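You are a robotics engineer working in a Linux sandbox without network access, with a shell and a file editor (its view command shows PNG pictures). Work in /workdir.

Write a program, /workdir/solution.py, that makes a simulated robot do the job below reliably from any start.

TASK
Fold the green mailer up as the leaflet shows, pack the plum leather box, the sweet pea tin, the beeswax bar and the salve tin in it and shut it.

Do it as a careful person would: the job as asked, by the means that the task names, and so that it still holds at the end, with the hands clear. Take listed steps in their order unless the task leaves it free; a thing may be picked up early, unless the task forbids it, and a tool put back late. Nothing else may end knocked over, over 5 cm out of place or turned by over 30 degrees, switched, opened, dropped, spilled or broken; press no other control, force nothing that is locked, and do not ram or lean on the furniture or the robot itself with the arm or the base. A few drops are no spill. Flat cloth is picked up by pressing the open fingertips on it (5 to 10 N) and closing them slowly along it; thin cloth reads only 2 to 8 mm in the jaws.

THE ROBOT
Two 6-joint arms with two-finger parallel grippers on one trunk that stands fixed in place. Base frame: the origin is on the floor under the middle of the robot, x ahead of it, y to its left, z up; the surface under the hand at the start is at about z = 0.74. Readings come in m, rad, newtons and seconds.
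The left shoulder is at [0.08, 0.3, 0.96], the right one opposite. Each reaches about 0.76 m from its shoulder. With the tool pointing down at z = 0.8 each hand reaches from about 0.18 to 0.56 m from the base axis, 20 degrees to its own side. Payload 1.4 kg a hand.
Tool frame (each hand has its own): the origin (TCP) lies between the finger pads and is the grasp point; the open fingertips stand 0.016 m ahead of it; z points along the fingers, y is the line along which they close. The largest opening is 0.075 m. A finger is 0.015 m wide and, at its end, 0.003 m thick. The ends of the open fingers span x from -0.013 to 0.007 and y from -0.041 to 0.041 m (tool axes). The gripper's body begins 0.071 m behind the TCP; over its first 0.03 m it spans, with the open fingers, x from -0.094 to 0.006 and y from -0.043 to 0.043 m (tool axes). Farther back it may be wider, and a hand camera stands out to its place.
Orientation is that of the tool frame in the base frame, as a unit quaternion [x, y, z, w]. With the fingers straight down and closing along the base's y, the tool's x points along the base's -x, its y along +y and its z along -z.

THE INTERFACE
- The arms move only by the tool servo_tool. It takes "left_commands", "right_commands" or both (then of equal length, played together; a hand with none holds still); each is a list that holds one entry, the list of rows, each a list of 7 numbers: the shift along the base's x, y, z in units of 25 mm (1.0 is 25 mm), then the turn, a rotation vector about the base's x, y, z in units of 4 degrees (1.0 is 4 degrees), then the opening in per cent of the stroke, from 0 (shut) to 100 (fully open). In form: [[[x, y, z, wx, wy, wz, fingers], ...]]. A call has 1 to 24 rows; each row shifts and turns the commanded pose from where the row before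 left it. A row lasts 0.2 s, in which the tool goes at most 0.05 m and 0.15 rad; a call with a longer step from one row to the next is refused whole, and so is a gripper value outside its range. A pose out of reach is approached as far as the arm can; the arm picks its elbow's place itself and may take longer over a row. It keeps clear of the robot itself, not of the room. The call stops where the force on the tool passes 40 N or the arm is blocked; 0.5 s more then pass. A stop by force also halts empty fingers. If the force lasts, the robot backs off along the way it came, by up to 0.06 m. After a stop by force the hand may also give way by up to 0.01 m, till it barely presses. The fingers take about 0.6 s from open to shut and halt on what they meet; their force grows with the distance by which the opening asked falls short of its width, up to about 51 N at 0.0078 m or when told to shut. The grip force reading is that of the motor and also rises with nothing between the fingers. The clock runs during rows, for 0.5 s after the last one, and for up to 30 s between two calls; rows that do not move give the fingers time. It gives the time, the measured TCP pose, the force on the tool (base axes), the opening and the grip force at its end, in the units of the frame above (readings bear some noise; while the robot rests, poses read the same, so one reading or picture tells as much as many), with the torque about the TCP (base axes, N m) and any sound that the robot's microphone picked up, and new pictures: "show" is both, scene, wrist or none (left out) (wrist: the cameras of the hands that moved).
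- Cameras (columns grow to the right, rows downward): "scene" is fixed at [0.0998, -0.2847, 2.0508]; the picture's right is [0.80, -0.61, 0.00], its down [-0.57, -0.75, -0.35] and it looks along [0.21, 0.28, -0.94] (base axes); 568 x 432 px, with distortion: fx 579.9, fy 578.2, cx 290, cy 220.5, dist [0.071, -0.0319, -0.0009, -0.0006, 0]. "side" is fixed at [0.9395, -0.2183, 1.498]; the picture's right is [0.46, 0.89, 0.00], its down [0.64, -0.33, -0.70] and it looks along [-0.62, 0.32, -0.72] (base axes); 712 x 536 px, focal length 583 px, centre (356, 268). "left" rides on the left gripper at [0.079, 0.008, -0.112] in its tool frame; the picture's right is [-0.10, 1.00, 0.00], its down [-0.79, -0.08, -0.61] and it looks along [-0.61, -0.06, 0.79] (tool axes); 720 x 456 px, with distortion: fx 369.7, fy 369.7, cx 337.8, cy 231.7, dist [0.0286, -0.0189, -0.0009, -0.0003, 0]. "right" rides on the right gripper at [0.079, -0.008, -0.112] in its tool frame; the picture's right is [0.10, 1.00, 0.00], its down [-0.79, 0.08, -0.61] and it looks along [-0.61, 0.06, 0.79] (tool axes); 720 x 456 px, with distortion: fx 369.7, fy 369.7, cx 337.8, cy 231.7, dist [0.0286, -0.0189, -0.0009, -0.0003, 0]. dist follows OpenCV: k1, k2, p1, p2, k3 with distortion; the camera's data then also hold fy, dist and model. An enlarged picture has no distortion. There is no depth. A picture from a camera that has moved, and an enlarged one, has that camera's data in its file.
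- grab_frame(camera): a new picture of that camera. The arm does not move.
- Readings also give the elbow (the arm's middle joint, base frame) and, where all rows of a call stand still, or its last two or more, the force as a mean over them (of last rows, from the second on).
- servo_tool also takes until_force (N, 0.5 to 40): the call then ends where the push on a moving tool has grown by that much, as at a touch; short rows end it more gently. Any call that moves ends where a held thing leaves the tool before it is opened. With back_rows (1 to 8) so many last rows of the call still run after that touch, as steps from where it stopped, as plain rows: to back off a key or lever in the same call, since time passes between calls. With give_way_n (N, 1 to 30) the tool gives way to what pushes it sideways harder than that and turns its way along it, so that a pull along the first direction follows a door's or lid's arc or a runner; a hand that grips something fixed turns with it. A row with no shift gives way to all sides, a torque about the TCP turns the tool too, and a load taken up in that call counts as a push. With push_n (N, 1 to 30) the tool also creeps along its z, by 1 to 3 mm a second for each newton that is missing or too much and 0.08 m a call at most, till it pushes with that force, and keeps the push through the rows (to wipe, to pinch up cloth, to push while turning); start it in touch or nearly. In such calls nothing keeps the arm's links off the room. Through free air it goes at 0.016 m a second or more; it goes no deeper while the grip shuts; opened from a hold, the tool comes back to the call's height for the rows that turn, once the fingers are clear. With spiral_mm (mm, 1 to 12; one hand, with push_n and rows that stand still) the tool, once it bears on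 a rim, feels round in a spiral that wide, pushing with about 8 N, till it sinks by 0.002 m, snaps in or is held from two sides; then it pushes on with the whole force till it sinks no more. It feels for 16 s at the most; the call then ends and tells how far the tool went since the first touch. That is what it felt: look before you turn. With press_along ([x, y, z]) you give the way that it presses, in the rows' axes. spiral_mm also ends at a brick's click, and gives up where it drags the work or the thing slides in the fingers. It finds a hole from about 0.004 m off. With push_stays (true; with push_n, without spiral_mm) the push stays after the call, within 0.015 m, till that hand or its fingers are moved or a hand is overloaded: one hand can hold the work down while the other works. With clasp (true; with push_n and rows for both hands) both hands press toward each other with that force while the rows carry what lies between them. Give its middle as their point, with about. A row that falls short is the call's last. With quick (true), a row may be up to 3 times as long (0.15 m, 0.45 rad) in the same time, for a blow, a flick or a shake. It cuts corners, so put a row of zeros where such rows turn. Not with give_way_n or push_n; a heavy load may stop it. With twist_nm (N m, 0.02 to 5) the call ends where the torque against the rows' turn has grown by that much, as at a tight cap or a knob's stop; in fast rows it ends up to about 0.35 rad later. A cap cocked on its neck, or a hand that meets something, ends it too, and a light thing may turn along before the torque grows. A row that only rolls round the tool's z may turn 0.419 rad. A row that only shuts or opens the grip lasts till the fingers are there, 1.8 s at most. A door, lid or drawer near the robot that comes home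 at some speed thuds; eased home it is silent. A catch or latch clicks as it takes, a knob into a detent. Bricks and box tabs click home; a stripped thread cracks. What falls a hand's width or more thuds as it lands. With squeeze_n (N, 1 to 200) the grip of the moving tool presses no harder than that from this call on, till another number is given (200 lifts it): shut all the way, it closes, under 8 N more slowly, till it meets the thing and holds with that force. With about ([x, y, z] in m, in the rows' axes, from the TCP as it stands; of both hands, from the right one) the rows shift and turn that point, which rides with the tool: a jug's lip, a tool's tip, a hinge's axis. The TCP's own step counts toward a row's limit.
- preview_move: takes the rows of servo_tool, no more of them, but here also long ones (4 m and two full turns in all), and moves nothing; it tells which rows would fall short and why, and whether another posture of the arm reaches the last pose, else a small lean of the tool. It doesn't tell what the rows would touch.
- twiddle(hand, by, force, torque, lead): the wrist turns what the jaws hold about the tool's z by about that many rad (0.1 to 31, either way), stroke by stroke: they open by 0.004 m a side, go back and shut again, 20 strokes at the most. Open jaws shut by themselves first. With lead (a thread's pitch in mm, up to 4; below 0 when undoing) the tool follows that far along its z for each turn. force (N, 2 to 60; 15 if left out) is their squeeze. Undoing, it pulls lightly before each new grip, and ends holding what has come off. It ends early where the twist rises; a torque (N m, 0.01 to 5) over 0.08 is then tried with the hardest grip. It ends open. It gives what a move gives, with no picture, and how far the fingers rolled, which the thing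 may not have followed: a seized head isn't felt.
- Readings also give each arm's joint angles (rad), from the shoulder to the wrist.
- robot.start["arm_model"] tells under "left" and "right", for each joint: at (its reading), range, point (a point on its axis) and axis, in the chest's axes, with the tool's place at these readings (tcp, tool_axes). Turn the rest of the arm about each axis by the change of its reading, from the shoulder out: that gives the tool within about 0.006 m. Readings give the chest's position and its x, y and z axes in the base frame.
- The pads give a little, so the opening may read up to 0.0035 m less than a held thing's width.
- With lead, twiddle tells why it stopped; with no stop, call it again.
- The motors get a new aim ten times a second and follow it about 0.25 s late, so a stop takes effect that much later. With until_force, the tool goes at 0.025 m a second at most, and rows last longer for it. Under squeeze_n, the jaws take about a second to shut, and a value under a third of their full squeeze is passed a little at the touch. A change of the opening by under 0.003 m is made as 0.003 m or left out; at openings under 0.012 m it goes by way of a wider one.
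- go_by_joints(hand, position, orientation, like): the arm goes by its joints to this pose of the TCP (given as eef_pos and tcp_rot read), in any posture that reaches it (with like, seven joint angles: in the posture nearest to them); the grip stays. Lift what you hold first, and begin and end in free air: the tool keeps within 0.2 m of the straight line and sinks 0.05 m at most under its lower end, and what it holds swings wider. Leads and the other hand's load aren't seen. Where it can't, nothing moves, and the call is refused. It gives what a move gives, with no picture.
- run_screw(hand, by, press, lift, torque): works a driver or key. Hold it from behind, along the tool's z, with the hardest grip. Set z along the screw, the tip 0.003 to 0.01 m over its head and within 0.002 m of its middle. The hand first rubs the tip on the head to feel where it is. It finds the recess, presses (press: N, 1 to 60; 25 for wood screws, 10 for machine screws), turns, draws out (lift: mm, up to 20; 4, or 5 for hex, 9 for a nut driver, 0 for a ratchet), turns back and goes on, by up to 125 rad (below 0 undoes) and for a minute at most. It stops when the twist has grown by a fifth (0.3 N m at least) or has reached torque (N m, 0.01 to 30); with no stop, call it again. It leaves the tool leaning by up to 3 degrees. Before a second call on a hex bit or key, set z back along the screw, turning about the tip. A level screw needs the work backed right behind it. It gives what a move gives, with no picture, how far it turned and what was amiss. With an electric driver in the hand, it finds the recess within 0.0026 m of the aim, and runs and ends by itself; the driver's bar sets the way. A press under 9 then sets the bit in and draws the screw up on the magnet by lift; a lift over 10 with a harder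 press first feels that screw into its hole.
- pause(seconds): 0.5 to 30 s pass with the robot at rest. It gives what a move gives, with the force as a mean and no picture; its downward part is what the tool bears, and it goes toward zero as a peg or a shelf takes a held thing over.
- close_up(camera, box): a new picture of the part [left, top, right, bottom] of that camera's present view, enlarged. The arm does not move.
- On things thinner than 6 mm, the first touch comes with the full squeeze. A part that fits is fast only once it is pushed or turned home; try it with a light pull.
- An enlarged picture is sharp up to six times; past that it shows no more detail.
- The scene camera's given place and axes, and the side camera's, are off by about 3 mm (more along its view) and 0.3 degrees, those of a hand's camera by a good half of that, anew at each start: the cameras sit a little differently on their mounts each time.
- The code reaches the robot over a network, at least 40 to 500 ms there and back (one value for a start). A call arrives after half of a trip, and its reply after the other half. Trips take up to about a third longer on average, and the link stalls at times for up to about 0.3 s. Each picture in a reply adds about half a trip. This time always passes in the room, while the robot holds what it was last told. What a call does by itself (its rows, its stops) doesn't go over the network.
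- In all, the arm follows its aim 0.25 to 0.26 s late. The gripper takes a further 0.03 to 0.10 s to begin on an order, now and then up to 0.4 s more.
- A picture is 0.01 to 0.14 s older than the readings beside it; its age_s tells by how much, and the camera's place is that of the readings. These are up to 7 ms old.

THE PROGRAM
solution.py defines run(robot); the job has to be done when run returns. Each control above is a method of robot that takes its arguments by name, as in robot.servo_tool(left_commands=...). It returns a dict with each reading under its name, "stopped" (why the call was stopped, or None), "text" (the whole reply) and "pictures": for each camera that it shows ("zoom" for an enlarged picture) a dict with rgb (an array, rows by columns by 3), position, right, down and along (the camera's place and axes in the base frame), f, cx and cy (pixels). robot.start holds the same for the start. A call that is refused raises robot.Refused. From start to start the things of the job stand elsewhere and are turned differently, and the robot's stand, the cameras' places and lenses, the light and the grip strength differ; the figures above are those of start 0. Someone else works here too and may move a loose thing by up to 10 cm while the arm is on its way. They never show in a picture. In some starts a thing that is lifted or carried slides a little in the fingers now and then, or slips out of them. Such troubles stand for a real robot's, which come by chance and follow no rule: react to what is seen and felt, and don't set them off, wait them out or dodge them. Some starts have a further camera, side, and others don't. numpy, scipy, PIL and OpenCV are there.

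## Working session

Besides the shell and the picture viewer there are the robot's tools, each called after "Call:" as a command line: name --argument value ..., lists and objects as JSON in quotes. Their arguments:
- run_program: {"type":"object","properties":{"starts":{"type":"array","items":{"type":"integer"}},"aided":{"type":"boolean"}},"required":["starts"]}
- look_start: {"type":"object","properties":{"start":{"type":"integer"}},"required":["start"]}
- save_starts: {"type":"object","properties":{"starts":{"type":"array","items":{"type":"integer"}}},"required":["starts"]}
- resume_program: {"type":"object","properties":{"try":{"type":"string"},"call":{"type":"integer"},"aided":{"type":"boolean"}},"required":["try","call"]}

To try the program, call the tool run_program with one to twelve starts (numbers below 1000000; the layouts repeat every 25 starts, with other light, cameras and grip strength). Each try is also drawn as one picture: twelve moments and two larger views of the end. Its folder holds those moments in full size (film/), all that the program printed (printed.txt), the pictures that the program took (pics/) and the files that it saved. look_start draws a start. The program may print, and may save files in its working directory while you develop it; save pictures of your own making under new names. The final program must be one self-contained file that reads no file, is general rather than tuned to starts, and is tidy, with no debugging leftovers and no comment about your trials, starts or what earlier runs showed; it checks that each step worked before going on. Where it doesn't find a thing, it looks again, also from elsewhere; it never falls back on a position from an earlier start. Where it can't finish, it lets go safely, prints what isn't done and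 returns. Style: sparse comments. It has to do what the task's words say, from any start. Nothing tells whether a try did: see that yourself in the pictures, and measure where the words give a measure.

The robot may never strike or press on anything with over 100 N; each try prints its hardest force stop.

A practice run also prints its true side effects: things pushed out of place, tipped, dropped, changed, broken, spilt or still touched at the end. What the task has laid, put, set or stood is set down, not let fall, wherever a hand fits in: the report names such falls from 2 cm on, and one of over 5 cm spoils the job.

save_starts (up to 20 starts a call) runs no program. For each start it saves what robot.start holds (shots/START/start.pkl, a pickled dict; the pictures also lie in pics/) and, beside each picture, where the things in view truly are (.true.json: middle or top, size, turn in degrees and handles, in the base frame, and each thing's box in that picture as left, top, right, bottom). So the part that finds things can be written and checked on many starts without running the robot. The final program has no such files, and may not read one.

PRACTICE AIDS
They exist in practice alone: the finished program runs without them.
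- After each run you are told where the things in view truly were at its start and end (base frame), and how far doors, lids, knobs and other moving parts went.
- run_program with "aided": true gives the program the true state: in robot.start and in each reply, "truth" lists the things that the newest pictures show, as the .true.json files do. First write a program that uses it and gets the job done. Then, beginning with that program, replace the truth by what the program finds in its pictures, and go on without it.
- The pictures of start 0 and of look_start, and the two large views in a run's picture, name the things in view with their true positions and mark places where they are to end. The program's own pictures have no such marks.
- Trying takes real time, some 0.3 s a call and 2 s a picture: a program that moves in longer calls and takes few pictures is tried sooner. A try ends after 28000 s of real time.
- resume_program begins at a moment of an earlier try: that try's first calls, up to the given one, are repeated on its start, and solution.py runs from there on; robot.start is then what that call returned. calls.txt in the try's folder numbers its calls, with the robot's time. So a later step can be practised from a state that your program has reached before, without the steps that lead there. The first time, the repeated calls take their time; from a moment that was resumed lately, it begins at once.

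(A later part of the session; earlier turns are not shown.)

```bash
cd /workdir; cat src/k_job.py
```

```text
TRIES, SETBACKS = 5, 12
NUDGES = mm((8, 0, 0), (-8, 0, 0), (18, 0, 0), (0, 25, 0), (0, -25, 0))


class Job(Packer):
    """Chooses each step from what is seen of the mailer and the items, so that one that failed is taken again."""

    def __init__(self, robot):
        super().__init__(robot)
        self.goal, self.astray, self.checked, self.stuck = None, False, False, set()

    def find_mailer(self, views):
        belief = self.belief
        belief.set('place', (0.38, 0, 0), belief.first[belief.at['place']])
        if belief.search(views, 0.208, rad(45)) < 0.4:
            return False
        seen, found = sum(belief.fit(views).values())
        return found > max(40, 0.5 * seen)

    def lookouts(self, turn, lean, height, aside):
        """Clear poses from which the hands' cameras see the blank."""
        middle, space, aims = apply(self.belief.M, (0.03, 0, 0)), self.space(), {}
        for hand, s in SIDE.items():
            R = rot(EZ, -s * rad(turn)) @ DOWN @ rot(EY, rad(lean[0])) @ rot(EX, s * rad(lean[1]))
            wanted = middle + 0.11 * R[:, 0] * (1, 1, 0) + (0, s * aside, height)
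            offsets = np.array(list(product(steps(-0.1, 0.1, 0.025), s * steps(0, 0.12, 0.03), (0, 0.03))))
            T = pose(R, wanted + offsets)
            cost = space.cost(hand, T, SPAN, 0.012) + 1e3 * (s * (T[:, 1, 3] - middle[1] / 2) < 0.12)
            aims[hand] = Aim(T[(cost + 100 * np.linalg.norm(offsets, axis=1)).argmin()], SPAN)
            space = space.beside(hand, aims[hand].T, SPAN)
        return aims

    def survey(self):
        """Find the blank and the items, and learn the arms' offsets by looking at the blank from several sides."""
        pictures = {camera: self.call('grab_frame', camera=camera)['pictures'][camera] if self.fixed else picture
                    for camera, picture in self.robot.start['pictures'].items()}
        self.fixed = {camera: self.view(camera, picture) for camera, picture in pictures.items() if camera not in HANDS}
        views = list(self.fixed.values())
        if not self.find_mailer(views if self.tries['find the mailer'] > 1 else [self.fixed['scene']]):
            aside = self.tries['find the mailer'] % 2 * 0.1 * EY
            self.move({hand: [Aim(shifted(arm.T, 0.03 * EZ)), Aim(shifted(PARKED[hand].T, SIDE[hand] * aside))] for hand, arm in self.arms.items()})
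            return
        self.belief.fit([self.view(camera, picture) for camera, picture in pictures.items() if camera != 'scene'])
        self.home, self.edge = self.belief.M[:3, 3], self.outline()[:, 0].min() - 0.015
        for arm in self.arms.values():
            arm.aim = Aim(arm.T, STROKE)
        for lookout in ((100, (10, 10), 0.1, 0.06), (30, (0, -14), 0.13, 0.08), (85, (-12, 0), 0.08, 0.03)):
            self.arrange(self.lookouts(*lookout))
            views += self.look(HANDS)[0]
        for view in views:
            self.belief.aim(view)
        self.seek(views)

    def in_the_way(self, goal):
        room = self.crowding(np.concatenate([apply(T, ITEMS[name].rim) for name, (T, _) in self.things.items()]), goal)
        return [name for name, part in zip(self.things, np.split(room, len(self.things))) if part.min() < 0.008]

    def choose_place(self):
        """Where to fold: within easy reach, on the table, short of the leaflet and with few items in the way."""
        places = []
        for x, y, turn in product(steps(0.37, 0.42, 0.01), steps(-0.11, 0.11, 0.02), (0, -4, 4)):
            beyond = max(self.edge + 0.119 - x, x - self.home[0] - 0.088, abs(y - self.home[1]) - 0.1, 0)
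            cost = ((x - 0.39) / 0.015) ** 2 + (y / 0.06) ** 2 + (turn / 3) ** 2 + (beyond / 0.002) ** 2
            places.append((cost, pose(rot(EZ, rad(55 * y - 3 * np.sign(y) + turn)), (x, y, TABLE_Z))))
        return min((M for cost, M in places if cost < min(places, key=itemgetter(0))[0] + 12), key=lambda M: next(
            cost for cost, other in places if other is M) + sum(30 if name in self.stuck else 6 for name in self.in_the_way(M)))

    def clearing(self, goal):
        for name in self.in_the_way(goal):
            if name not in self.stuck:
                return f'move the {name} aside', lambda: self.clear(name, goal)

    def nearer(self, name):
        """The free hands, the one nearer to this item first."""
        return sorted((hand for hand in HANDS if not self.grips(hand)), key=lambda hand: -SIDE[hand] * self.things[name][0][1, 3])

    def clear(self, name, goal):
        plan = cheapest((self.plan_fetch(hand, name, goal) for hand in self.nearer(name)), 40)
        if plan:
            self.carry(plan, name)
        else:
            self.stuck.add(name)
            self.goal = self.choose_place()

    def plan_wall(self, hand, wall, angles, goal=None):
        """A hoist of a wall by this hand's ear to one of these angles; on the way, the mailer is dragged to the goal."""
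        M, now, plans = self.belief.M, self.belief.angles[wall], []
        for angle in angles:
            states = [{wall: a} for a in steps(now, angle if goal is None else 35, 12)]
            if goal is not None:
                states += [{wall: 35, 'floor': between(M, goal, share)} for share in (0.25, 0.5, 0.75)]
                states += [{wall: a, 'floor': goal} for a in (*steps(35, angle, 12), angle, angle - 15, 34)]
            plans.append(dearer(self.plan_hoist(hand, wall, states), 2 * (angles[0] - angle)))
            if plans[-1] and plans[-1].cost < 25:
                break
        return cheapest(plans)

    def turn_wall(self, wall, angles, goal=None):
        """Pry one of a wall's ears up, take it by both edges and turn the wall by it."""
        def plans():
            for hand in sorted(HANDS, key=lambda hand: -SIDE[hand] * self.belief.M[1, 3]):
                plan, ear = self.plan_wall(hand, wall, angles, goal), f'{hand} {wall} ear'
                if plan and self.belief.angles[ear] < 9:
                    plan = dearer(self.plan_pry(hand, wall), plan.cost + 15)
                yield dearer(plan, 20 * self.tries[ear] + 25 * (goal is None and SIDE[hand] * self.belief.M[1, 3] < 0))

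        plan = best_plan(plans(), f'{wall} wall', 30)
        hand, ear = plan.hand, f'{plan.hand} {wall} ear'
        self.tries[ear] += 1
        if self.belief.angles[ear] < 9:
            self.pry(plan)
            self.creased(ear, 40)
            self.review(ear)
            if self.belief.angles[ear] < 9:
                self.watch_for_items(apply(self.belief.poses()[ear], PANELS[ear].spots.mean(0)))
                raise Failure('the ear did not rise')
            plan = best_plan([self.plan_wall(hand, wall, angles, goal)], 'ear')
        self.hoist(plan)
        return ear, max(state[wall] for state in plan.states)

    def watch_for_items(self, point):
        """See whether an item has been put where a finger was to go."""
        views = [*map(self.grab, HANDS), *self.zooms(point, 0.14)]
        for name, (T, _) in list(self.things.items()):
            if np.linalg.norm(T[:3, 3] - point) < 0.2:
                self.spot(name, views, pose(p=(*point[:2], T[2, 3])), 0.1, SURE)

    def start_back(self):
        ear, angle = self.turn_wall('back', (69, 65, 55, 45), self.goal)
        self.let_go()
        self.belief.put(self.goal, 0.006)
        self.creased('back', angle - 10)
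        self.review('back', ear)

    def plan_back(self, hand, along, across):
        """The shut fingers reach in under a wing, which gives a little, and lead the lid over."""
        wing, angles = f'{hand} wing', [*steps(min(self.belief.angles['back'], 100) - 1, 118, 12), 124, 128, 131, 140, 150]
        spots = [mm(np.interp(a, (50, 85, 118, 124, 131), (along, 200, 180, 160, 121)), SIDE[hand] * np.interp(a, (50, 90, 131), (across, 102, 70)), 0)
                 for a in angles]
        states = [{'back': a, wing: max(self.belief.angles[wing], np.interp(a, (23, 33, 60, 90), (5, 10, 10, 0)))} for a in angles]
        return self.plan_push(hand, ('back', wing, 'lid', 'tuck'), spots, states, SIDES[OTHER[hand]][::2], 16)

    def fold_back(self):
        """Fold the back wall far over, so that it springs back to upright."""
        low = self.belief.angles['back'] < 40
        plans = (dearer(self.plan_back(hand, *spot), extra + 40 * low * self.tries[hand + ' lid push'])
                 for *spot, extra in ((200, 112, 0), (185, 107, 15)) for hand in HANDS)
        plan = best_plan(plans, 'lid', 85)
        self.tries[plan.hand + ' lid push'] += 1
        self.push(plan)
        self.review('back', 'lid', 'left back ear', 'right back ear', f'{plan.hand} wing')

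    def start_front(self):
        ear, angle = self.turn_wall('front', (55, 48, 41))
        self.belief.set('front', rad(angle - 4), rad(6))
        self.review('front', ear)

    def stand_front(self):
        hands = [hand for hand in HANDS if not self.grips(hand)]
        self.grip_front(best_plan((dearer(self.plan_grip(hand), self.belief.angles[f'{hand} front ear']) for hand in hands), 'front wall'))
        self.belief.loosen('place', (0.006, 0.006, 0.03))
        self.review(None, 'left front ear', 'right front ear')

    def fold_ear(self, hand, wall):
        ear = f'{hand} {wall} ear'
        states = [{ear: a} for a in steps(self.belief.angles[ear] - 1, 158, 15)]
        spots = [mm(x, SIDE[hand] * y, 0) for x, y in {'front': ((-104, 150), (-112, 155), (-95, 145)), 'back': ((93, 150), (104, 155), (88, 142))}[wall]]
        self.push(best_plan((self.plan_push(hand, (ear,), spot, states) for spot in spots), ear, 50))
        self.review(ear, wall)

    def raise_back(self, hand):
        states = [{'back': a} for a in steps(self.belief.angles['back'] - 3, 95, 8)]
        spots = [mm(x, SIDE[hand] * y, 0) for x, y in ((200, 104), (230, 104), (175, 104), (250, 85))]
        self.push(best_plan((self.plan_push(hand, (f'{hand} wing', 'lid'), spot, states) for spot in spots), 'lid', 25))
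        self.review('back', 'lid')

    def brace(self, hand):
        self.bridge(best_plan([self.plan_bridge(hand)], 'ears'))
        if min(self.belief.angles[wall] for wall in ('front', 'back')) < 87.5:
            self.draw_walls()

    def lift_side(self, hand):
        (outer, *others), tries = SIDES[hand], self.tries[f'lift the {hand} side']
        self.pry(best_plan([self.plan_flap(hand, *((6, 3), (4.5, 5), (6, 8))[tries % 3])], 'side'))
        self.creased(outer, 56)
        self.review(outer, *others)
        if self.belief.angles[outer] < 12:
            self.watch_for_items(apply(self.belief.M, (0, 0.27 * SIDE[hand], 0)))

    def fold_side(self, hand):
        self.roll_side(best_plan([self.plan_side(hand)], 'side'))
        if self.holding == hand:
            self.review(None, 'front', 'back')
        else:
            self.belief.loosen('place', (0.004, 0.004, 0.02))
            self.look(folds=SIDES[hand])

    def shift_box(self, goal):
        if self.grip not in ('front', 'side'):
            self.grip_side(next(hand for hand in HANDS if SIDES[hand][0] in self.belief.locked))
        self.slide(goal)

    def nudge_box(self):
        self.astray = False
        self.shift_box(shifted(self.goal, NUDGES[(self.tries['shift the mailer'] - 1) % len(NUDGES)]))

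    def centre_box(self):
        """Slide the box to the middle, as far as the items beside it allow."""
        self.goal = BOX_PLACE
        for share in (1, 0.75, 0.5, 0.25):
            goal = between(self.belief.M, BOX_PLACE, share)
            if all(abs(T[1, 3] - goal[1, 3]) > 0.21 or (goal - self.belief.M)[1, 3] * T[1, 3] < 0
                   for name, (T, _) in self.things.items() if name not in self.packed):
                shift, turn = distance(self.belief.M, goal)
                return self.shift_box(goal) if shift > 0.012 or turn > rad(4) else None

    def pack(self):
        """Pack an item; failing that, bring one nearer; failing that, slide the box away from one."""
        self.let_go()
        names, M = [name for name in ITEMS if name not in self.packed], self.belief.M
        found = []
        for planner, extra, which in ((self.plan_pack, 0, 0), (self.plan_fetch, 25, 0), (self.plan_pack, 0, 1)):
            for name in names:
                T = inv(M) @ self.things[name][0]
                plan = dearer(planner(self.nearer(name)[which], name), extra + 40 * bool(extra) * self.tries['fetch ' + name])
                if not plan and np.all(np.abs(T[:2, 3]) < (0.06, 0.1)):
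                    self.packed[name] = T
                    return
                found += [(plan, name)] * bool(plan)
                if plan and plan.cost < 30 + extra:
                    break
            else:
                continue
            break
        if not found:
            return self.shift_box(shifted(M, -0.04 * np.sign((self.things[names[0]][0] - M)[1, 3]) * EY))
        plan, name = min(found, key=lambda pair: pair[0].cost)
        self.tries['fetch ' + name] += not plan.boxed
        self.checked = False
        self.carry(plan, name)

    def check_contents(self):
        self.arrange(PARKED)
        views, _ = self.look()
        unseen = [name for name in ITEMS if not self.spot(name, views, self.things[name][0], 0.03, LIKELY)]
        views = self.tiles() if unseen else ()
        for name in unseen:
            self.spot(name, views, pose(p=(0.45, 0, TABLE_Z + ITEMS[name].half[2])), (0.3, 0.53), SURE + 0.03)
        self.checked = True

    def crease_tuck(self):
        hand = HANDS[1 - self.tries['fold the tuck'] % 2]
        self.grip_side(OTHER[hand])
        self.fold_tuck(best_plan((self.plan_tuck(hand, *angles) for angles in ((110, -13), (102, -15), (96, -20))), 'tuck', 15))
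        self.review('tuck', 'lid')

    def crease_wing(self, hand):
        self.grip_side(OTHER[hand])
        self.fold_wing(best_plan([self.plan_wing(hand)], 'wing'), 0.019 - 0.003 * self.tries[f'fold the {hand} wing'])
        self.review(f'{hand} wing', 'lid')

    def shut_lid(self):
        self.let_go()
        self.backstop(best_plan((dearer(self.plan_backstop(hand), 10 * self.tries[hand + ' backstop']) for hand in HANDS), 'back wall', 0))
        self.tries[self.holding + ' backstop'] += 1
        self.shut(best_plan((self.plan_shut(OTHER[self.holding], slope) for slope in (15, 25, 35)), 'lid', 0))
        self.belief.set('lid', rad(88), rad(20))
        self.belief.set('tuck', rad(90), rad(5))
        self.review('lid')
        self.arrange(PARKED)
        self.review('lid', 'tuck')

    def press_lid(self):
        plan = best_plan(map(self.plan_press, HANDS), 'lid')
        self.press(plan.hand, self.begin(plan)[0].T, HOLD)
        self.arrange(PARKED)
        self.belief.loosen('lid', rad(5))
        self.review('lid')

    def folding(self):
        angles, locked = self.belief.angles, len(self.belief.locked)
        if self.grip == 'front' and angles['front'] < 75 or self.grip == 'ears' and min(angles['front'], angles['back']) < 84:
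            return 'take a new hold', lambda: (self.let_go(), self.review('front', 'back'))
        if not locked and self.grip not in ('front', 'ears'):
            if angles['front'] > 30:
                return 'stand the front wall up', self.stand_front
            self.goal = self.choose_place() if self.goal is None else self.goal
            shift, turn = distance(self.belief.M, self.goal)
            again = shift > 0.016 or turn > rad(7) or angles['back'] < 20
            if angles['back'] < 10 or angles['back'] < 40 and again and self.tries['start the back wall'] < 2 + self.tries['fold the back wall']:
                return self.clearing(self.goal) or ('start the back wall', self.start_back)
            if angles['back'] < 80 - 8 * self.tries['fold the back wall']:
                return 'fold the back wall', self.fold_back
            return self.clearing(self.belief.M) or ('start the front wall', self.start_front)
        if self.astray and self.grip != 'ears':
            return 'shift the mailer', self.nudge_box
        if locked == 6:
            return None
        if not self.grip:
            return 'hold the box', lambda: self.grip_side(next(hand for hand in HANDS if SIDES[hand][0] in self.belief.locked))
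        hand = OTHER[self.holding]
        for wall in ('front', 'back'):
            if angles[f'{hand} {wall} ear'] < 76 - 6 * self.tries[f'fold the {hand} {wall} ear']:
                return f'fold the {hand} {wall} ear', lambda: self.fold_ear(hand, wall)
        if self.grip == 'front':
            if angles['back'] < 68:
                return 'raise the back wall', lambda: self.raise_back(hand)
            return 'brace the walls', lambda: self.brace(hand)
        if angles[f'{hand} outer'] < 12:
            return self.clearing(self.belief.M) or (f'lift the {hand} side', lambda: self.lift_side(hand))
        return f'fold the {hand} side', lambda: self.fold_side(hand)

    def packing(self):
        if not self.tries['centre the box']:
            return 'centre the box', self.centre_box
        if len(self.packed) < len(ITEMS):
            return f'pack item {len(self.packed) + 1} of {len(ITEMS)}', self.pack
        if not self.checked:
            return 'check the contents', self.check_contents
        if not self.tries['centre the packed box']:
            return 'centre the packed box', self.centre_box

    def closing(self):
        angles = self.belief.angles
        lid = angles['lid'] + angles['back'] - 90
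        if lid < 68:
            if angles['tuck'] < 40:
                return 'fold the tuck', self.crease_tuck
            for hand in sorted(HANDS, key=self.grips):
                if angles[f'{hand} wing'] < 77:
                    return f'fold the {hand} wing', lambda: self.crease_wing(hand)
            return 'shut the lid', self.shut_lid
        if lid < 88 - self.tries['press the lid home']:
            return 'press the lid home', self.press_lid

    def next_step(self):
        if self.home is None:
            return 'find the mailer', self.survey
        for name in ITEMS:
            if name not in self.things:
                return f'find the {name}', self.seek
        return self.folding() or self.packing() or self.closing()

    def withdraw(self, hand):
        """Take a hand off whatever it may touch."""
        aim, other = self.arms[hand].aim, self.arms[OTHER[hand]].aim
        if aim.gap < 0.005 < self.arms[hand].gap + 0.003 and self.arms[hand].gap > 0.001:
            self.move({hand: [Aim(aim.T, min(self.arms[hand].gap + 0.02, STROKE), rows=3)]}, squeeze_n=200)
        gap, space = self.arms[hand].aim.gap, self.space().beside(OTHER[hand], other.T, other.gap, other.push)
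        if aim.push.any() or space.cost(hand, aim.T[None], gap, 0.006)[0] > 30:
            self.move({hand: [Aim(aim.T), Aim(self.way_off(hand, aim.T, gap, space))]}, 0.012)

    def recover(self, failure):
        self.cargo.clear()
        stalled = isinstance(failure, NoPlan)
        if self.holding and (self.grip not in ('front', 'ears', 'side') or stalled and self.grip == 'ears' or not self.arms[self.holding].aim.push.any()):
            self.let_go()
        for hand in HANDS:
            if hand != self.holding:
                self.withdraw(hand)
        self.astray |= stalled
        self.belief.loosen('place', (0.004, 0.004, 0.02))
        self.review(None, *set(FOLDS) - self.belief.locked)

    def work(self):
        """Returns what could not be done, or None."""
        troubles, setbacks = (Failure, ValueError, self.robot.Refused), 0
        for what, step in iter(self.next_step, None):
            setbacks += self.tries[what] > 0
            self.tries[what] += 1
            if self.tries[what] > TRIES or setbacks > SETBACKS:
                with suppress(*troubles):
                    self.let_go()
                    self.arrange(PARKED)
                return what
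            self.announce(what)
            try:
                step()
            except troubles as failure:
                print(f'Could not {what} at this try: {failure}')
                self.trouble(failure)
                with suppress(*troubles):
                    self.recover(failure)
```

```bash
cd /workdir; cat src/h_lid.py src/i_pack.py
```

```text
# Shutting: angles of the lid and the tuck, the tool's lean toward the robot, the push away from the robot.
SHUT = ((12, 68, -5, 0), (28, 68, -8, 0), (42, 68, -6, 0.5), (48, 80, 0, 2.5), (50, 96, 12, 4.2), (51, 108, 19, 5), (52, 115, 22, 5.3), (68, 113, 30, 4.8))
PRESS = ((72, 14), (81, 8), (90, 4))
LID_END = 0.2635


class Lid(Work):
    """The strokes that fold the tuck and the wings and shut the lid."""

    def plan_tuck(self, hand, angle, lid):
        s, now = SIDE[hand], self.belief.angles
        states = [{'tuck': a, 'lid': np.interp(a, (max(40, now['tuck']), angle), (now['lid'], lid))} for a in steps(now['tuck'], angle, 13)]
        frames = np.array([self.belief.poses(state)['tuck'] for state in states])
        options, strokes = list(product(range(20, 86, 5), (1, -1), (24, 34), (45, 66))), []
        for slant, sign, along, across in options:
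            z = -np.cos(rad(slant)) * EX - s * np.sin(rad(slant)) * EY
            path = frames @ by_tip(facing(z, sign * np.cross(EZ, z)), LID_END * EX + mm(along, s * across, 1.4))
            strokes.append([shifted(path[0], -0.06 * path[0][:3, 2]), *path[[0, *range(len(path))]]])
        stations = [Station(self.room(hand), 0.044), Station(self.room(hand, None, ['tuck']), 0.044)]
        stations += [Station(self.room(hand, state, ['tuck']), 0.004) for state in states]
        best, worst = choose(hand, np.array(strokes), stations, [((slant - 50) / 20) ** 2 for slant, *_ in options])
        log('   tuck', hand, round(worst), options[best])
        if worst < TIGHT:
            entry, _, *path = strokes[best]
            plan = Plan(worst, hand, Aim(entry, 0.044), [Aim(T, 0) for T in path])
            plan.states = states
            return plan

    def fold_tuck(self, plan):
        """Pinch the tuck and turn it."""
        hand, (grip, *arc) = plan.hand, self.begin(plan)
        self.move({hand: [Aim(shifted(grip.T, -0.045 * grip.T[:3, 2]), rows=2), Aim(grip.T)]}, 0.015)
        self.move({hand: [Aim(grip.T, 0.015), Aim(grip.T, 0, rows=3)]}, rest=1, squeeze_n=40)
        self.move({hand: arc}, 0.012, 0.11, rest=1)
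        self.report()
        self.creased('tuck', plan.states[-1]['tuck'] - 5)
        back = [aim for aim, state in zip(arc, plan.states[1:]) if state['tuck'] > self.belief.angles['tuck'] - 7][::-1]
        T = back[-1].T
        self.move({hand: back + [Aim(T, 0.03, rows=4), Aim(shifted(T, -0.06 * T[:3, 2]))]}, 0.018, 0.13, squeeze_n=200)

    def plan_wing(self, hand):
        """One open finger swings the wing round, while the other passes behind the lid."""
        s, wing, now, gap = SIDE[hand], f'{hand} wing', self.belief.angles, 0.066
        angles = steps(min(now[wing], 90) - 1, 135, 14)
        states = [{wing: a, 'lid': now['lid'] + 8 * np.cos(rad(a)) * min((a - angles[0]) / 20, 1)} for a in angles]
        frames = [self.belief.poses(state)[wing] for state in states]
        points = [apply(frame, mm(192, s * 140, -3 * np.clip(np.cos(rad(a)) * 2, 0, 1))) for a, frame in zip(angles, frames)]
        points.insert(0, points[0] - 0.018 * frames[0][:3, 2])
        lid, options, strokes = self.belief.poses()['lid'][:3, :3], list(product(range(20, 61, 8), (0, -12, 12, 24))), []
        for slant, swing in options:
            R = lid @ rot(EX, s * rad(swing)) @ facing(-np.sin(rad(slant)) * EX - s * np.cos(rad(slant)) * EY, EX)
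            strokes.append([by_tip(R, point, TIP + (0.005, np.sign(R[:, 1] @ lid[:, 2]) * gap / 2, 0)) for point in points])
        pushes = [1.15 * crease(wing, a, angles[0]) / 0.044 * frame[:3, 2] for a, frame in zip(angles, frames)]
        stations = [Station(self.room(hand), gap)] + [Station(self.room(hand, state, [wing]), gap, push) for state, push in zip(states, pushes)]
        best, worst = choose(hand, np.array(strokes), stations, [((slant - 36) / 10) ** 2 + (swing / 8) ** 2 for slant, swing in options])
        log('   wing', hand, round(worst), options[best])
        if worst < TIGHT:
            entry, *path = strokes[best]
            return Plan(worst, hand, Aim(entry, gap), [Aim(T, gap, push) for T, push in zip(path, pushes)])

    def fold_wing(self, plan, gap):
        """Swing a wing round and squeeze it flat against the lid."""
        hand, path = plan.hand, self.begin(plan)
        self.move({hand: path[:1]}, 0.01)
        self.move({hand: path[1:]}, 0.007)
        self.report()
        T = path[-1].T
        self.move({hand: [Aim(T, 0.03, path[-1].push, 3), Aim(T, gap, rows=2)]}, rest=2, squeeze_n=200)
        self.report()
        self.move({hand: [Aim(T, plan.entry.gap, rows=3), Aim(shifted(T, 0.06 * SIDE[hand] * self.belief.M[:3, 1]))]}, 0.018)
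        self.creased(f'{hand} wing', 158)

    def plan_backstop(self, hand):
        """The shut fingers set on the table with their straight edge along the back wall."""
        s, gap, options = SIDE[hand], 0.006, list(product((45, 50, 55, 60), (30, 40, 50, 60), (1, 4)))
        poses = self.belief.M @ np.array([by_tip(rot(EZ, -s * rad(swing)) @ rot(EX, -s * rad(lean)) @ DOWN, mm(74, s * y, 4.7)) for lean, y, swing in options])
        strokes = np.stack([pose(p=self.belief.M[:3, :3] @ mm(22, s * 10, 25)) @ poses, poses], 1)
        stations = [Station(self.room(hand, alone=True), gap), Station(self.space(None, ['back', 'lid', 'floor', f'{hand} back ear', *SIDES[hand]]), gap, -CLAMP * EZ)]
        best, worst = choose(hand, strokes, stations, [((y - 30) / 10) ** 2 + swing / 2 for _, y, swing in options])
        log('   backstop', hand, round(worst), options[best])
        if worst < TIGHT:
            return Plan(worst, hand, Aim(strokes[best, 0], gap), [Aim(poses[best], gap)])

    def backstop(self, plan):
        hand, (aim,) = plan.hand, self.begin(plan)
        out = self.belief.M[:3, 0]
        self.move({hand: [Aim(shifted(aim.T, 0.008 * (out + EZ)))]}, 0.012)
        self.settle([hand], 0.003)
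        self.touch({hand: [Aim(shifted(aim.T, 0.003 * EZ)), Aim(aim.T, push=-2 * EZ, rows=2), Aim(aim.T, push=-CLAMP * EZ)]})
        self.hold(hand, 0.025 * (out + EZ), 'back')

    def shutting(self, slope):
        """Moments of shutting: fold angles, the point between the fingertips, the jaws' line and opening, the push.

        While the lid is high, the tool leans toward the robot by up to this slope more."""
        now, moments = self.belief.angles, []
        fallen = now['back'] - 90
        keys = [key for key in SHUT if key[0] > min(now['lid'] + fallen + 5, 47)]
        for lid, tuck, lean, force in [(now['lid'] + fallen, now['tuck'], keys[0][2], 0), *keys]:
            state, high = {'lid': lid - fallen, 'tuck': tuck}, np.interp(lid, (0, 44), (1, 0))
            frames, across = panel_poses(np.eye(4), {**now, **state}), rot(EY, -rad(lean + high * slope)) @ EX
            tip, normal = apply(frames['tuck'], (LID_END + 0.037) * EX), frames['lid'][:3, 2]
            gap = min(max((frames['lid'][:3, 3] - tip) @ normal / (across @ normal), 0.03) + 0.04 * high, 0.073)
            moments.append((state, tip + gap / 2 * across, across, gap, (force, 0, -1.6)))
        state, middle, across, gap, _ = moments[0]
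        moments.insert(0, (state, middle + mm(-10, 0, 36), across, gap, (0, 0, 0)))
        for lid, lean in PRESS:
            state, across = {'lid': lid - fallen, 'tuck': 166 - 0.85 * lid}, rot(EY, -rad(lean)) @ EX
            tip = apply(panel_poses(np.eye(4), {**now, **state})['lid'], (LID_END - 0.04) * EX)
            moments.append((state, tip - 0.035 * across, across, 0.07, (0, 0, -2.5)))
        return moments

    def plan_shut(self, hand, slope):
        """One finger leads the lid down while the other bends the tuck in behind the front wall."""
        M, s, moments = self.belief.M, SIDE[hand], self.shutting(slope)
        options, strokes = list(product((-50, -35, -20, 0), (0, 10, 20, 30), (0, 10, 20), (1, -1))), []
        for y, first, last, sign in options:
            rolls = np.interp([state['lid'] for state, *_ in moments], (0, 50), (first, last))
            strokes.append([M @ by_tip(rot(across, -s * rad(roll)) @ facing(np.cross(EY, across), sign * EY), middle + mm(0, s * y, 0),
                                       TIP + (0.006 * s * sign * min(roll / 8, 1), 0, 0)) for (_, middle, across, _, _), roll in zip(moments, rolls)])
        stations = [Station(self.room(hand, state, alone=True), gap, M[:3, :3] @ push) for state, _, _, gap, push in moments]
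        wish = [((y + 50) / 10) ** 2 + (first / 15) ** 2 + (last / 8) ** 2 + (slope / 15) ** 2 for y, first, last, _ in options]
        best, worst = choose(hand, np.array(strokes), stations, wish)
        log('   shut', hand, slope, round(worst), options[best], [round(1000 * station.gap) for station in stations])
        if worst < TIGHT:
            entry, *path = (Aim(T, station.gap, station.push) for T, station in zip(strokes[best], stations))
            return Plan(worst + wish[best], hand, entry, path)

    def shut(self, plan):
        hand, path = plan.hand, self.begin(plan)
        *lower, bent, inside = path[:-len(PRESS)]
        self.move({hand: [Aim(shifted(path[0].T, 0.012 * EZ), path[0].gap)]}, 0.012)
        self.move({hand: lower[:-2]}, 0.008, 0.06)
        self.report()
        lead = np.zeros(3)
        for aim in (*lower[-2:], bent, inside):
            self.move({hand: [Aim(shifted(aim.T, lead), aim.gap, aim.push)]}, 0.006, 0.05)
            lead = np.clip(lead + 0.9 * (aim.T - self.arms[hand].T)[:3, 3], -0.02, 0.02)
            log('      lead', (lead @ self.belief.M[:3, :3] * 1000).round(1))
            self.report()
        self.move({hand: path[-len(PRESS):]}, 0.008, 0.06)
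        self.report()
        self.press(hand, path[-1].T, 12)

    def plan_press(self, hand):
        """The open fingertips on the front of the lid, once the tuck is in."""
        strokes = self.belief.M @ np.array([[by_tip(R, mm(-25, 25 * SIDE[hand], z)) for z in (125, 72)] for R in HOLDING])
        stations = [Station(self.room(hand, alone=True), 0.04), Station(self.room(hand, None, PANELS, True), 0.04, -HOLD * EZ)]
        best, worst = choose(hand, strokes, stations, 50 * (1 + HOLDING[:, 2, 2]))
        if worst < TIGHT:
            return Plan(worst, hand, Aim(strokes[best, 0], 0.04), [Aim(strokes[best, 1], 0.04)])

    def press(self, hand, T, force):
        self.touch({hand: [Aim(T, push=-2.5 * EZ)]})
        self.move({hand: [Aim(T, push=-force * EZ, rows=4)]}, rest=2)
        self.report()
        self.move({hand: [Aim(T, push=-2 * EZ, rows=2), Aim(shifted(T, 0.02 * EZ), rows=4), Aim(shifted(T, 0.09 * EZ))]}, 0.012)
        self.report()


LATTICE = np.array(list(product(steps(-1, 1, 0.7), (-1, 0, 1), (-1, 1))))
LEANS = np.arange(0, 56, 5)
GRASPS = np.array([by_tip(rot(EY, -a) @ DOWN, mm(0, 0, -5 + 7 * np.cos(a) + 6 * np.sin(a)), mm(0, 0, 9)) for a in rad(LEANS)])
CARRY = 14
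SURE, LIKELY = 0.57, 0.47
BOX_PLACE = pose(p=(0.41, 0, TABLE_Z))
BUILT = {'floor': BOX_PLACE, **{name: 90 for name in FOLDS if 'lid' not in PANELS[name].chain}}
# What the blank sweeps when it is dragged, and where the fingers pry at it: middle x, half length, half width.
SWEPT, PRYING = ((0, 68, 250), (-100, 34, 167), (85, 18, 167)), ((0, 40, 270), (-96, 22, 195))


class Packer(Lid):
    """Finding the items, picking them up and setting them down."""

    def tiles(self):
        parts = [((x, y, TABLE_Z), (0.15, 0.2)) for x, y in product((0.32, 0.58), (0.32, -0.32))] + [((0.43, 0, TABLE_Z), (0.24, 0.13))]
        return [view for part in parts for view in self.zooms(*part)]

    def vantages(self):
        """Sets of views of the table, with the free hands in one place after another."""
        yield self.tiles()
        for x, y, turn in ((0.31, 0.3, 63), (0.42, 0.2, 0), (0.3, 0.42, 20), (0.4, 0.16, 100)):
            with suppress(Failure):
                self.arrange({hand: Aim(pose(rot(EZ, -s * rad(turn)) @ DOWN, (x, s * y, 0.96)), SPAN) for hand, s in SIDE.items() if not self.grips(hand)})
            yield [self.grab(hand) for hand in HANDS] + self.tiles()

    def seek(self, views=()):
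        """Search the table for the items whose places are not known."""
        best = {name: [(0, None)] for name in ITEMS if name not in self.things}
        for views in chain([views], self.vantages()):
            for name in [name for name in best if name not in self.things and views]:
                around = pose(p=(0.45, 0, TABLE_Z + ITEMS[name].half[2]))
                score, T = max((self.sighting(name, view, around, (0.3, 0.53)) for view in views), key=itemgetter(0))
                found = [(score, T)]
                if 0.3 < score < SURE + 0.05:
                    found += [self.sighting(name, view, T, 0.02) for view in self.zooms(T[:3, 3], 0.06)]
                log('   seek', name, [(round(float(score), 2), self.item_error(name, T)) for score, T in found])
                best[name] = [max(best[name] + found, key=itemgetter(0))]
                if best[name][0][0] > SURE:
                    self.record(name, best[name][0][1])
            if len(self.things) == len(ITEMS):
                return
        for name, ((score, T),) in best.items():
            if score > LIKELY:
                self.record(name, T)

    def crowding(self, points, goal):
        """How far these points lie from the blank's way to the goal, and from where the fingers will pry at it."""
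        places = [(between(self.belief.M, goal, share), SWEPT) for share in steps(0, 1, 0.25)] + [(goal, PRYING)]
        return np.min([box_distance(points, M @ pose(p=mm(x, 0, 0)), mm(*half, 200)) for M, zones in places for x, *half in zones], 0)

    def plan_carry(self, hand, name, targets, turns, swings=(0,)):
        """The best grasp with which an item gets to one of the targets: pairs of a pose, y along the jaws, and its drawback."""
        item, space = ITEMS[name], self.room(hand, None, [name], True)
        width = max(map(item.width, turns))

        def costs(gap, *poses):
            return sum(space.cost(hand, T.reshape(-1, 4, 4), min(gap, STROKE)).reshape(T.shape[:2]) for T in poses)

        options = list(product(turns, swings))
        picks = np.array([self.things[name][0] @ pose(rot(EZ, rad(turn + swing))) @ GRASPS for turn, swing in options])
        taking = costs(width + 0.022, picks, picks @ pose(p=-0.06 * EZ), pose(p=0.05 * EZ) @ picks) + [[(swing / 5) ** 2] for _, swing in options]
        places = np.array([T @ GRASPS for T, _ in targets])
        above = pose(p=0.095 * EZ - 0.03 * places[..., :3, 2] * (1, 1, 0)) @ places
        setting = costs(width + 0.008, places, above) + [[dislike] for _, dislike in targets]
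        total = taking[:, None] + setting + (LEANS / 30) ** 2 + np.abs(solve_joints(hand, picks)[:, None] - solve_joints(hand, above)).max(-1)
        i, j, lean = np.unravel_index(total.argmin(), total.shape)
        log('   carry', hand, name, round(total.min()), options[i], LEANS[lean], round(taking[i, lean]), round(setting[j, lean]), j)
        if total.min() < TIGHT:
            turn, swing = options[i]
            plan = Plan(total.min(), hand, Aim(picks[i, lean] @ pose(p=-0.06 * EZ), min(item.width(turn) + 0.024, STROKE)), [above[j, lean], places[j, lean]])
            plan.pick, plan.grasp = (pose(rot(EZ, rad(turn + a))) @ GRASPS[lean] for a in (swing, 0))
            plan.width, plan.boxed = item.width(turn), False
            return plan

    def plan_pack(self, hand, name):
        item, targets = ITEMS[name], []
        half = np.array([item.width(item.turns[0] + 90), item.width(item.turns[0]), 2 * item.half[2]]) / 2
        for swing, pitch, tilt in product((0, -7, 7), (0, -9, 9), (0, 5, 10) if abs(item.place[1]) > 0.03 else (0,)):
            R = rot(EX, np.sign(item.place[1]) * rad(tilt)) @ rot(EY, rad(pitch)) @ rot(EZ, rad(swing))
            targets.append((self.belief.M @ pose(R, item.place + (CARD + np.abs(R[2]) @ half) * EZ), (swing / 3) ** 2 + (pitch / 3) ** 2 + (tilt / 6) ** 2))
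        plan = self.plan_carry(hand, name, targets, item.turns, (0,) if item.round else (0, -8, 8))
        if plan:
            plan.boxed = True
        return plan

    def plan_fetch(self, hand, name, goal=None):
        """A way to bring an item to a free spot from which it can be packed: beside the box, or clear of the blank's way to a goal."""
        item, s = ITEMS[name], SIDE[hand]
        spots = np.array([(x, self.home[1] + s * y, TABLE_Z + item.half[2])
                          for x in steps(max(self.edge + 0.05, 0.28), 0.6, 0.02) for y in steps(0.08, 0.33 - 0.02 * s, 0.02)])
        room = np.min([box_distance(spots, *box) for box in self.space(None, [name]).boxes], 0)
        clear = box_distance(spots, self.belief.M, mm(100, 170, 200)) > 0 if goal is None else self.crowding(spots, goal) > 0.048
        spots = spots[clear & (room > 0.058)]
        if not len(spots):
            return None
        ready = np.concatenate([pose(rot(EZ, rad(turn)), spots) for turn in range(-60, 61, 30)])
        later, gap = self.room(hand, None if goal is None else BUILT, [name], True), min(item.width(item.turns[0]) + 0.022, STROKE)
        tight = sum(later.cost(hand, ready @ GRASPS[5] @ pose(p=-back * EZ), gap, 0.004) for back in (0, 0.06))
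        dislikes = np.minimum(tight, 200 if goal is None else 30) + (np.linalg.norm(ready[:, :2, 3] - (0.4, 0.27 * s), axis=1) / 0.05) ** 2
        plans = []
        for offsets in ((0,), (90, -90)):
            turns = [turn + offsets[0] for turn in item.turns]
            if item.width(turns[0]) < 0.065 and not (item.round and plans):
                targets = [(ready[k] @ pose(rot(EZ, rad(offset))), dislikes[k]) for k in np.argsort(dislikes)[:24:2] for offset in offsets]
                plans.append(self.plan_carry(hand, name, targets, turns, (0,) if item.round else (0, -9, 9, -18, 18)))
        return cheapest(plans, 0)

    def refind(self, name, hand):
        """Look for an item round its last place, from the hand that hovers there."""
        T, view = self.things[name][0], self.grab(hand)
        self.tries['see the ' + name] += 1
        if not (self.spot(name, chain([view], self.zooms(T[:3, 3], 0.15)), T, 0.13, LIKELY)
                or self.spot(name, [view], T, 0.008, 0.52 - 0.12 * self.tries['see the ' + name])):
            del self.things[name]
            raise Failure(f'the {name} is not where it was')
        shift, turn = distance(T, self.things[name][0])
        if shift > 0.014 or turn > rad(12) and not ITEMS[name].round:
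            raise Failure(f'the {name} has moved')

    def carry(self, plan, name):
        hand, arm, item = plan.hand, self.arms[plan.hand], ITEMS[name]
        self.alone(hand, plan.entry)
        self.refind(name, hand)
        T = self.things[name][0] @ plan.pick
        self.move({hand: [Aim(T @ pose(p=-0.028 * EZ))]}, 0.012)
        self.settle([hand], 0.003)
        self.move({hand: [Aim(T)]}, 0.008)
        self.move({hand: [Aim(T, 0)]}, rest=1, squeeze_n=CARRY)
        if abs(arm.gap + 0.001 - plan.width) > 0.005:
            self.move({hand: [Aim(T, plan.entry.gap, rows=3), Aim(T @ pose(p=-0.06 * EZ))]}, 0.015, squeeze_n=200)
            raise Failure(f'the grip missed the {name}')
        del self.things[name]
        self.dropped.add(name)
        before, (above, place) = self.belief.M, plan.path
        self.move({hand: [Aim(shifted(T, 0.01 * EZ), rows=2), Aim(shifted(T, 0.05 * EZ))]}, 0.015, carrying=True)
        self.cargo[hand] = apply(inv(plan.grasp), LATTICE * item.half)
        try:
            self.arrange({hand: Aim(above, 0)})
            if plan.boxed:
                self.glance(hand)
                above, place = (self.belief.M @ inv(before) @ T for T in plan.path)
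                if distance(above, plan.path[0])[0] > 0.012:
                    self.arrange({hand: Aim(above, 0)})
        except Failure:
            if arm.gap > plan.width - 0.008:
                self.arrange({hand: Aim(shifted(T, 0.05 * EZ), 0)})
                self.set_down(plan, name, shifted(T, 0.05 * EZ), T)
            raise
        self.set_down(plan, name, above, place)

    def set_down(self, plan, name, above, place):
        hand = plan.hand
        self.cargo.clear()
        self.move({hand: [Aim(between(above, place, 0.1), rows=2), Aim(between(above, place, 0.72))]}, 0.012, carrying=True)
        self.settle([hand], 0.0025)
        if self.arms[hand].gap < plan.width - 0.008:
            raise Failure(f'the {name} has slipped out')
        self.move({hand: [Aim(shifted(place, 0.004 * EZ)), Aim(place, push=-1.5 * EZ, rows=2)]}, 0.006)
        self.move({hand: [Aim(place, plan.width + 0.008, rows=3), Aim(place, rows=1), Aim(between(above, place, 0.7), rows=3), Aim(above)]}, 0.018, squeeze_n=200)
        T = place @ inv(plan.grasp)
        self.record(name, pose(rot(EZ, heading(T)), T[:3, 3]))
        self.dropped.discard(name)
```

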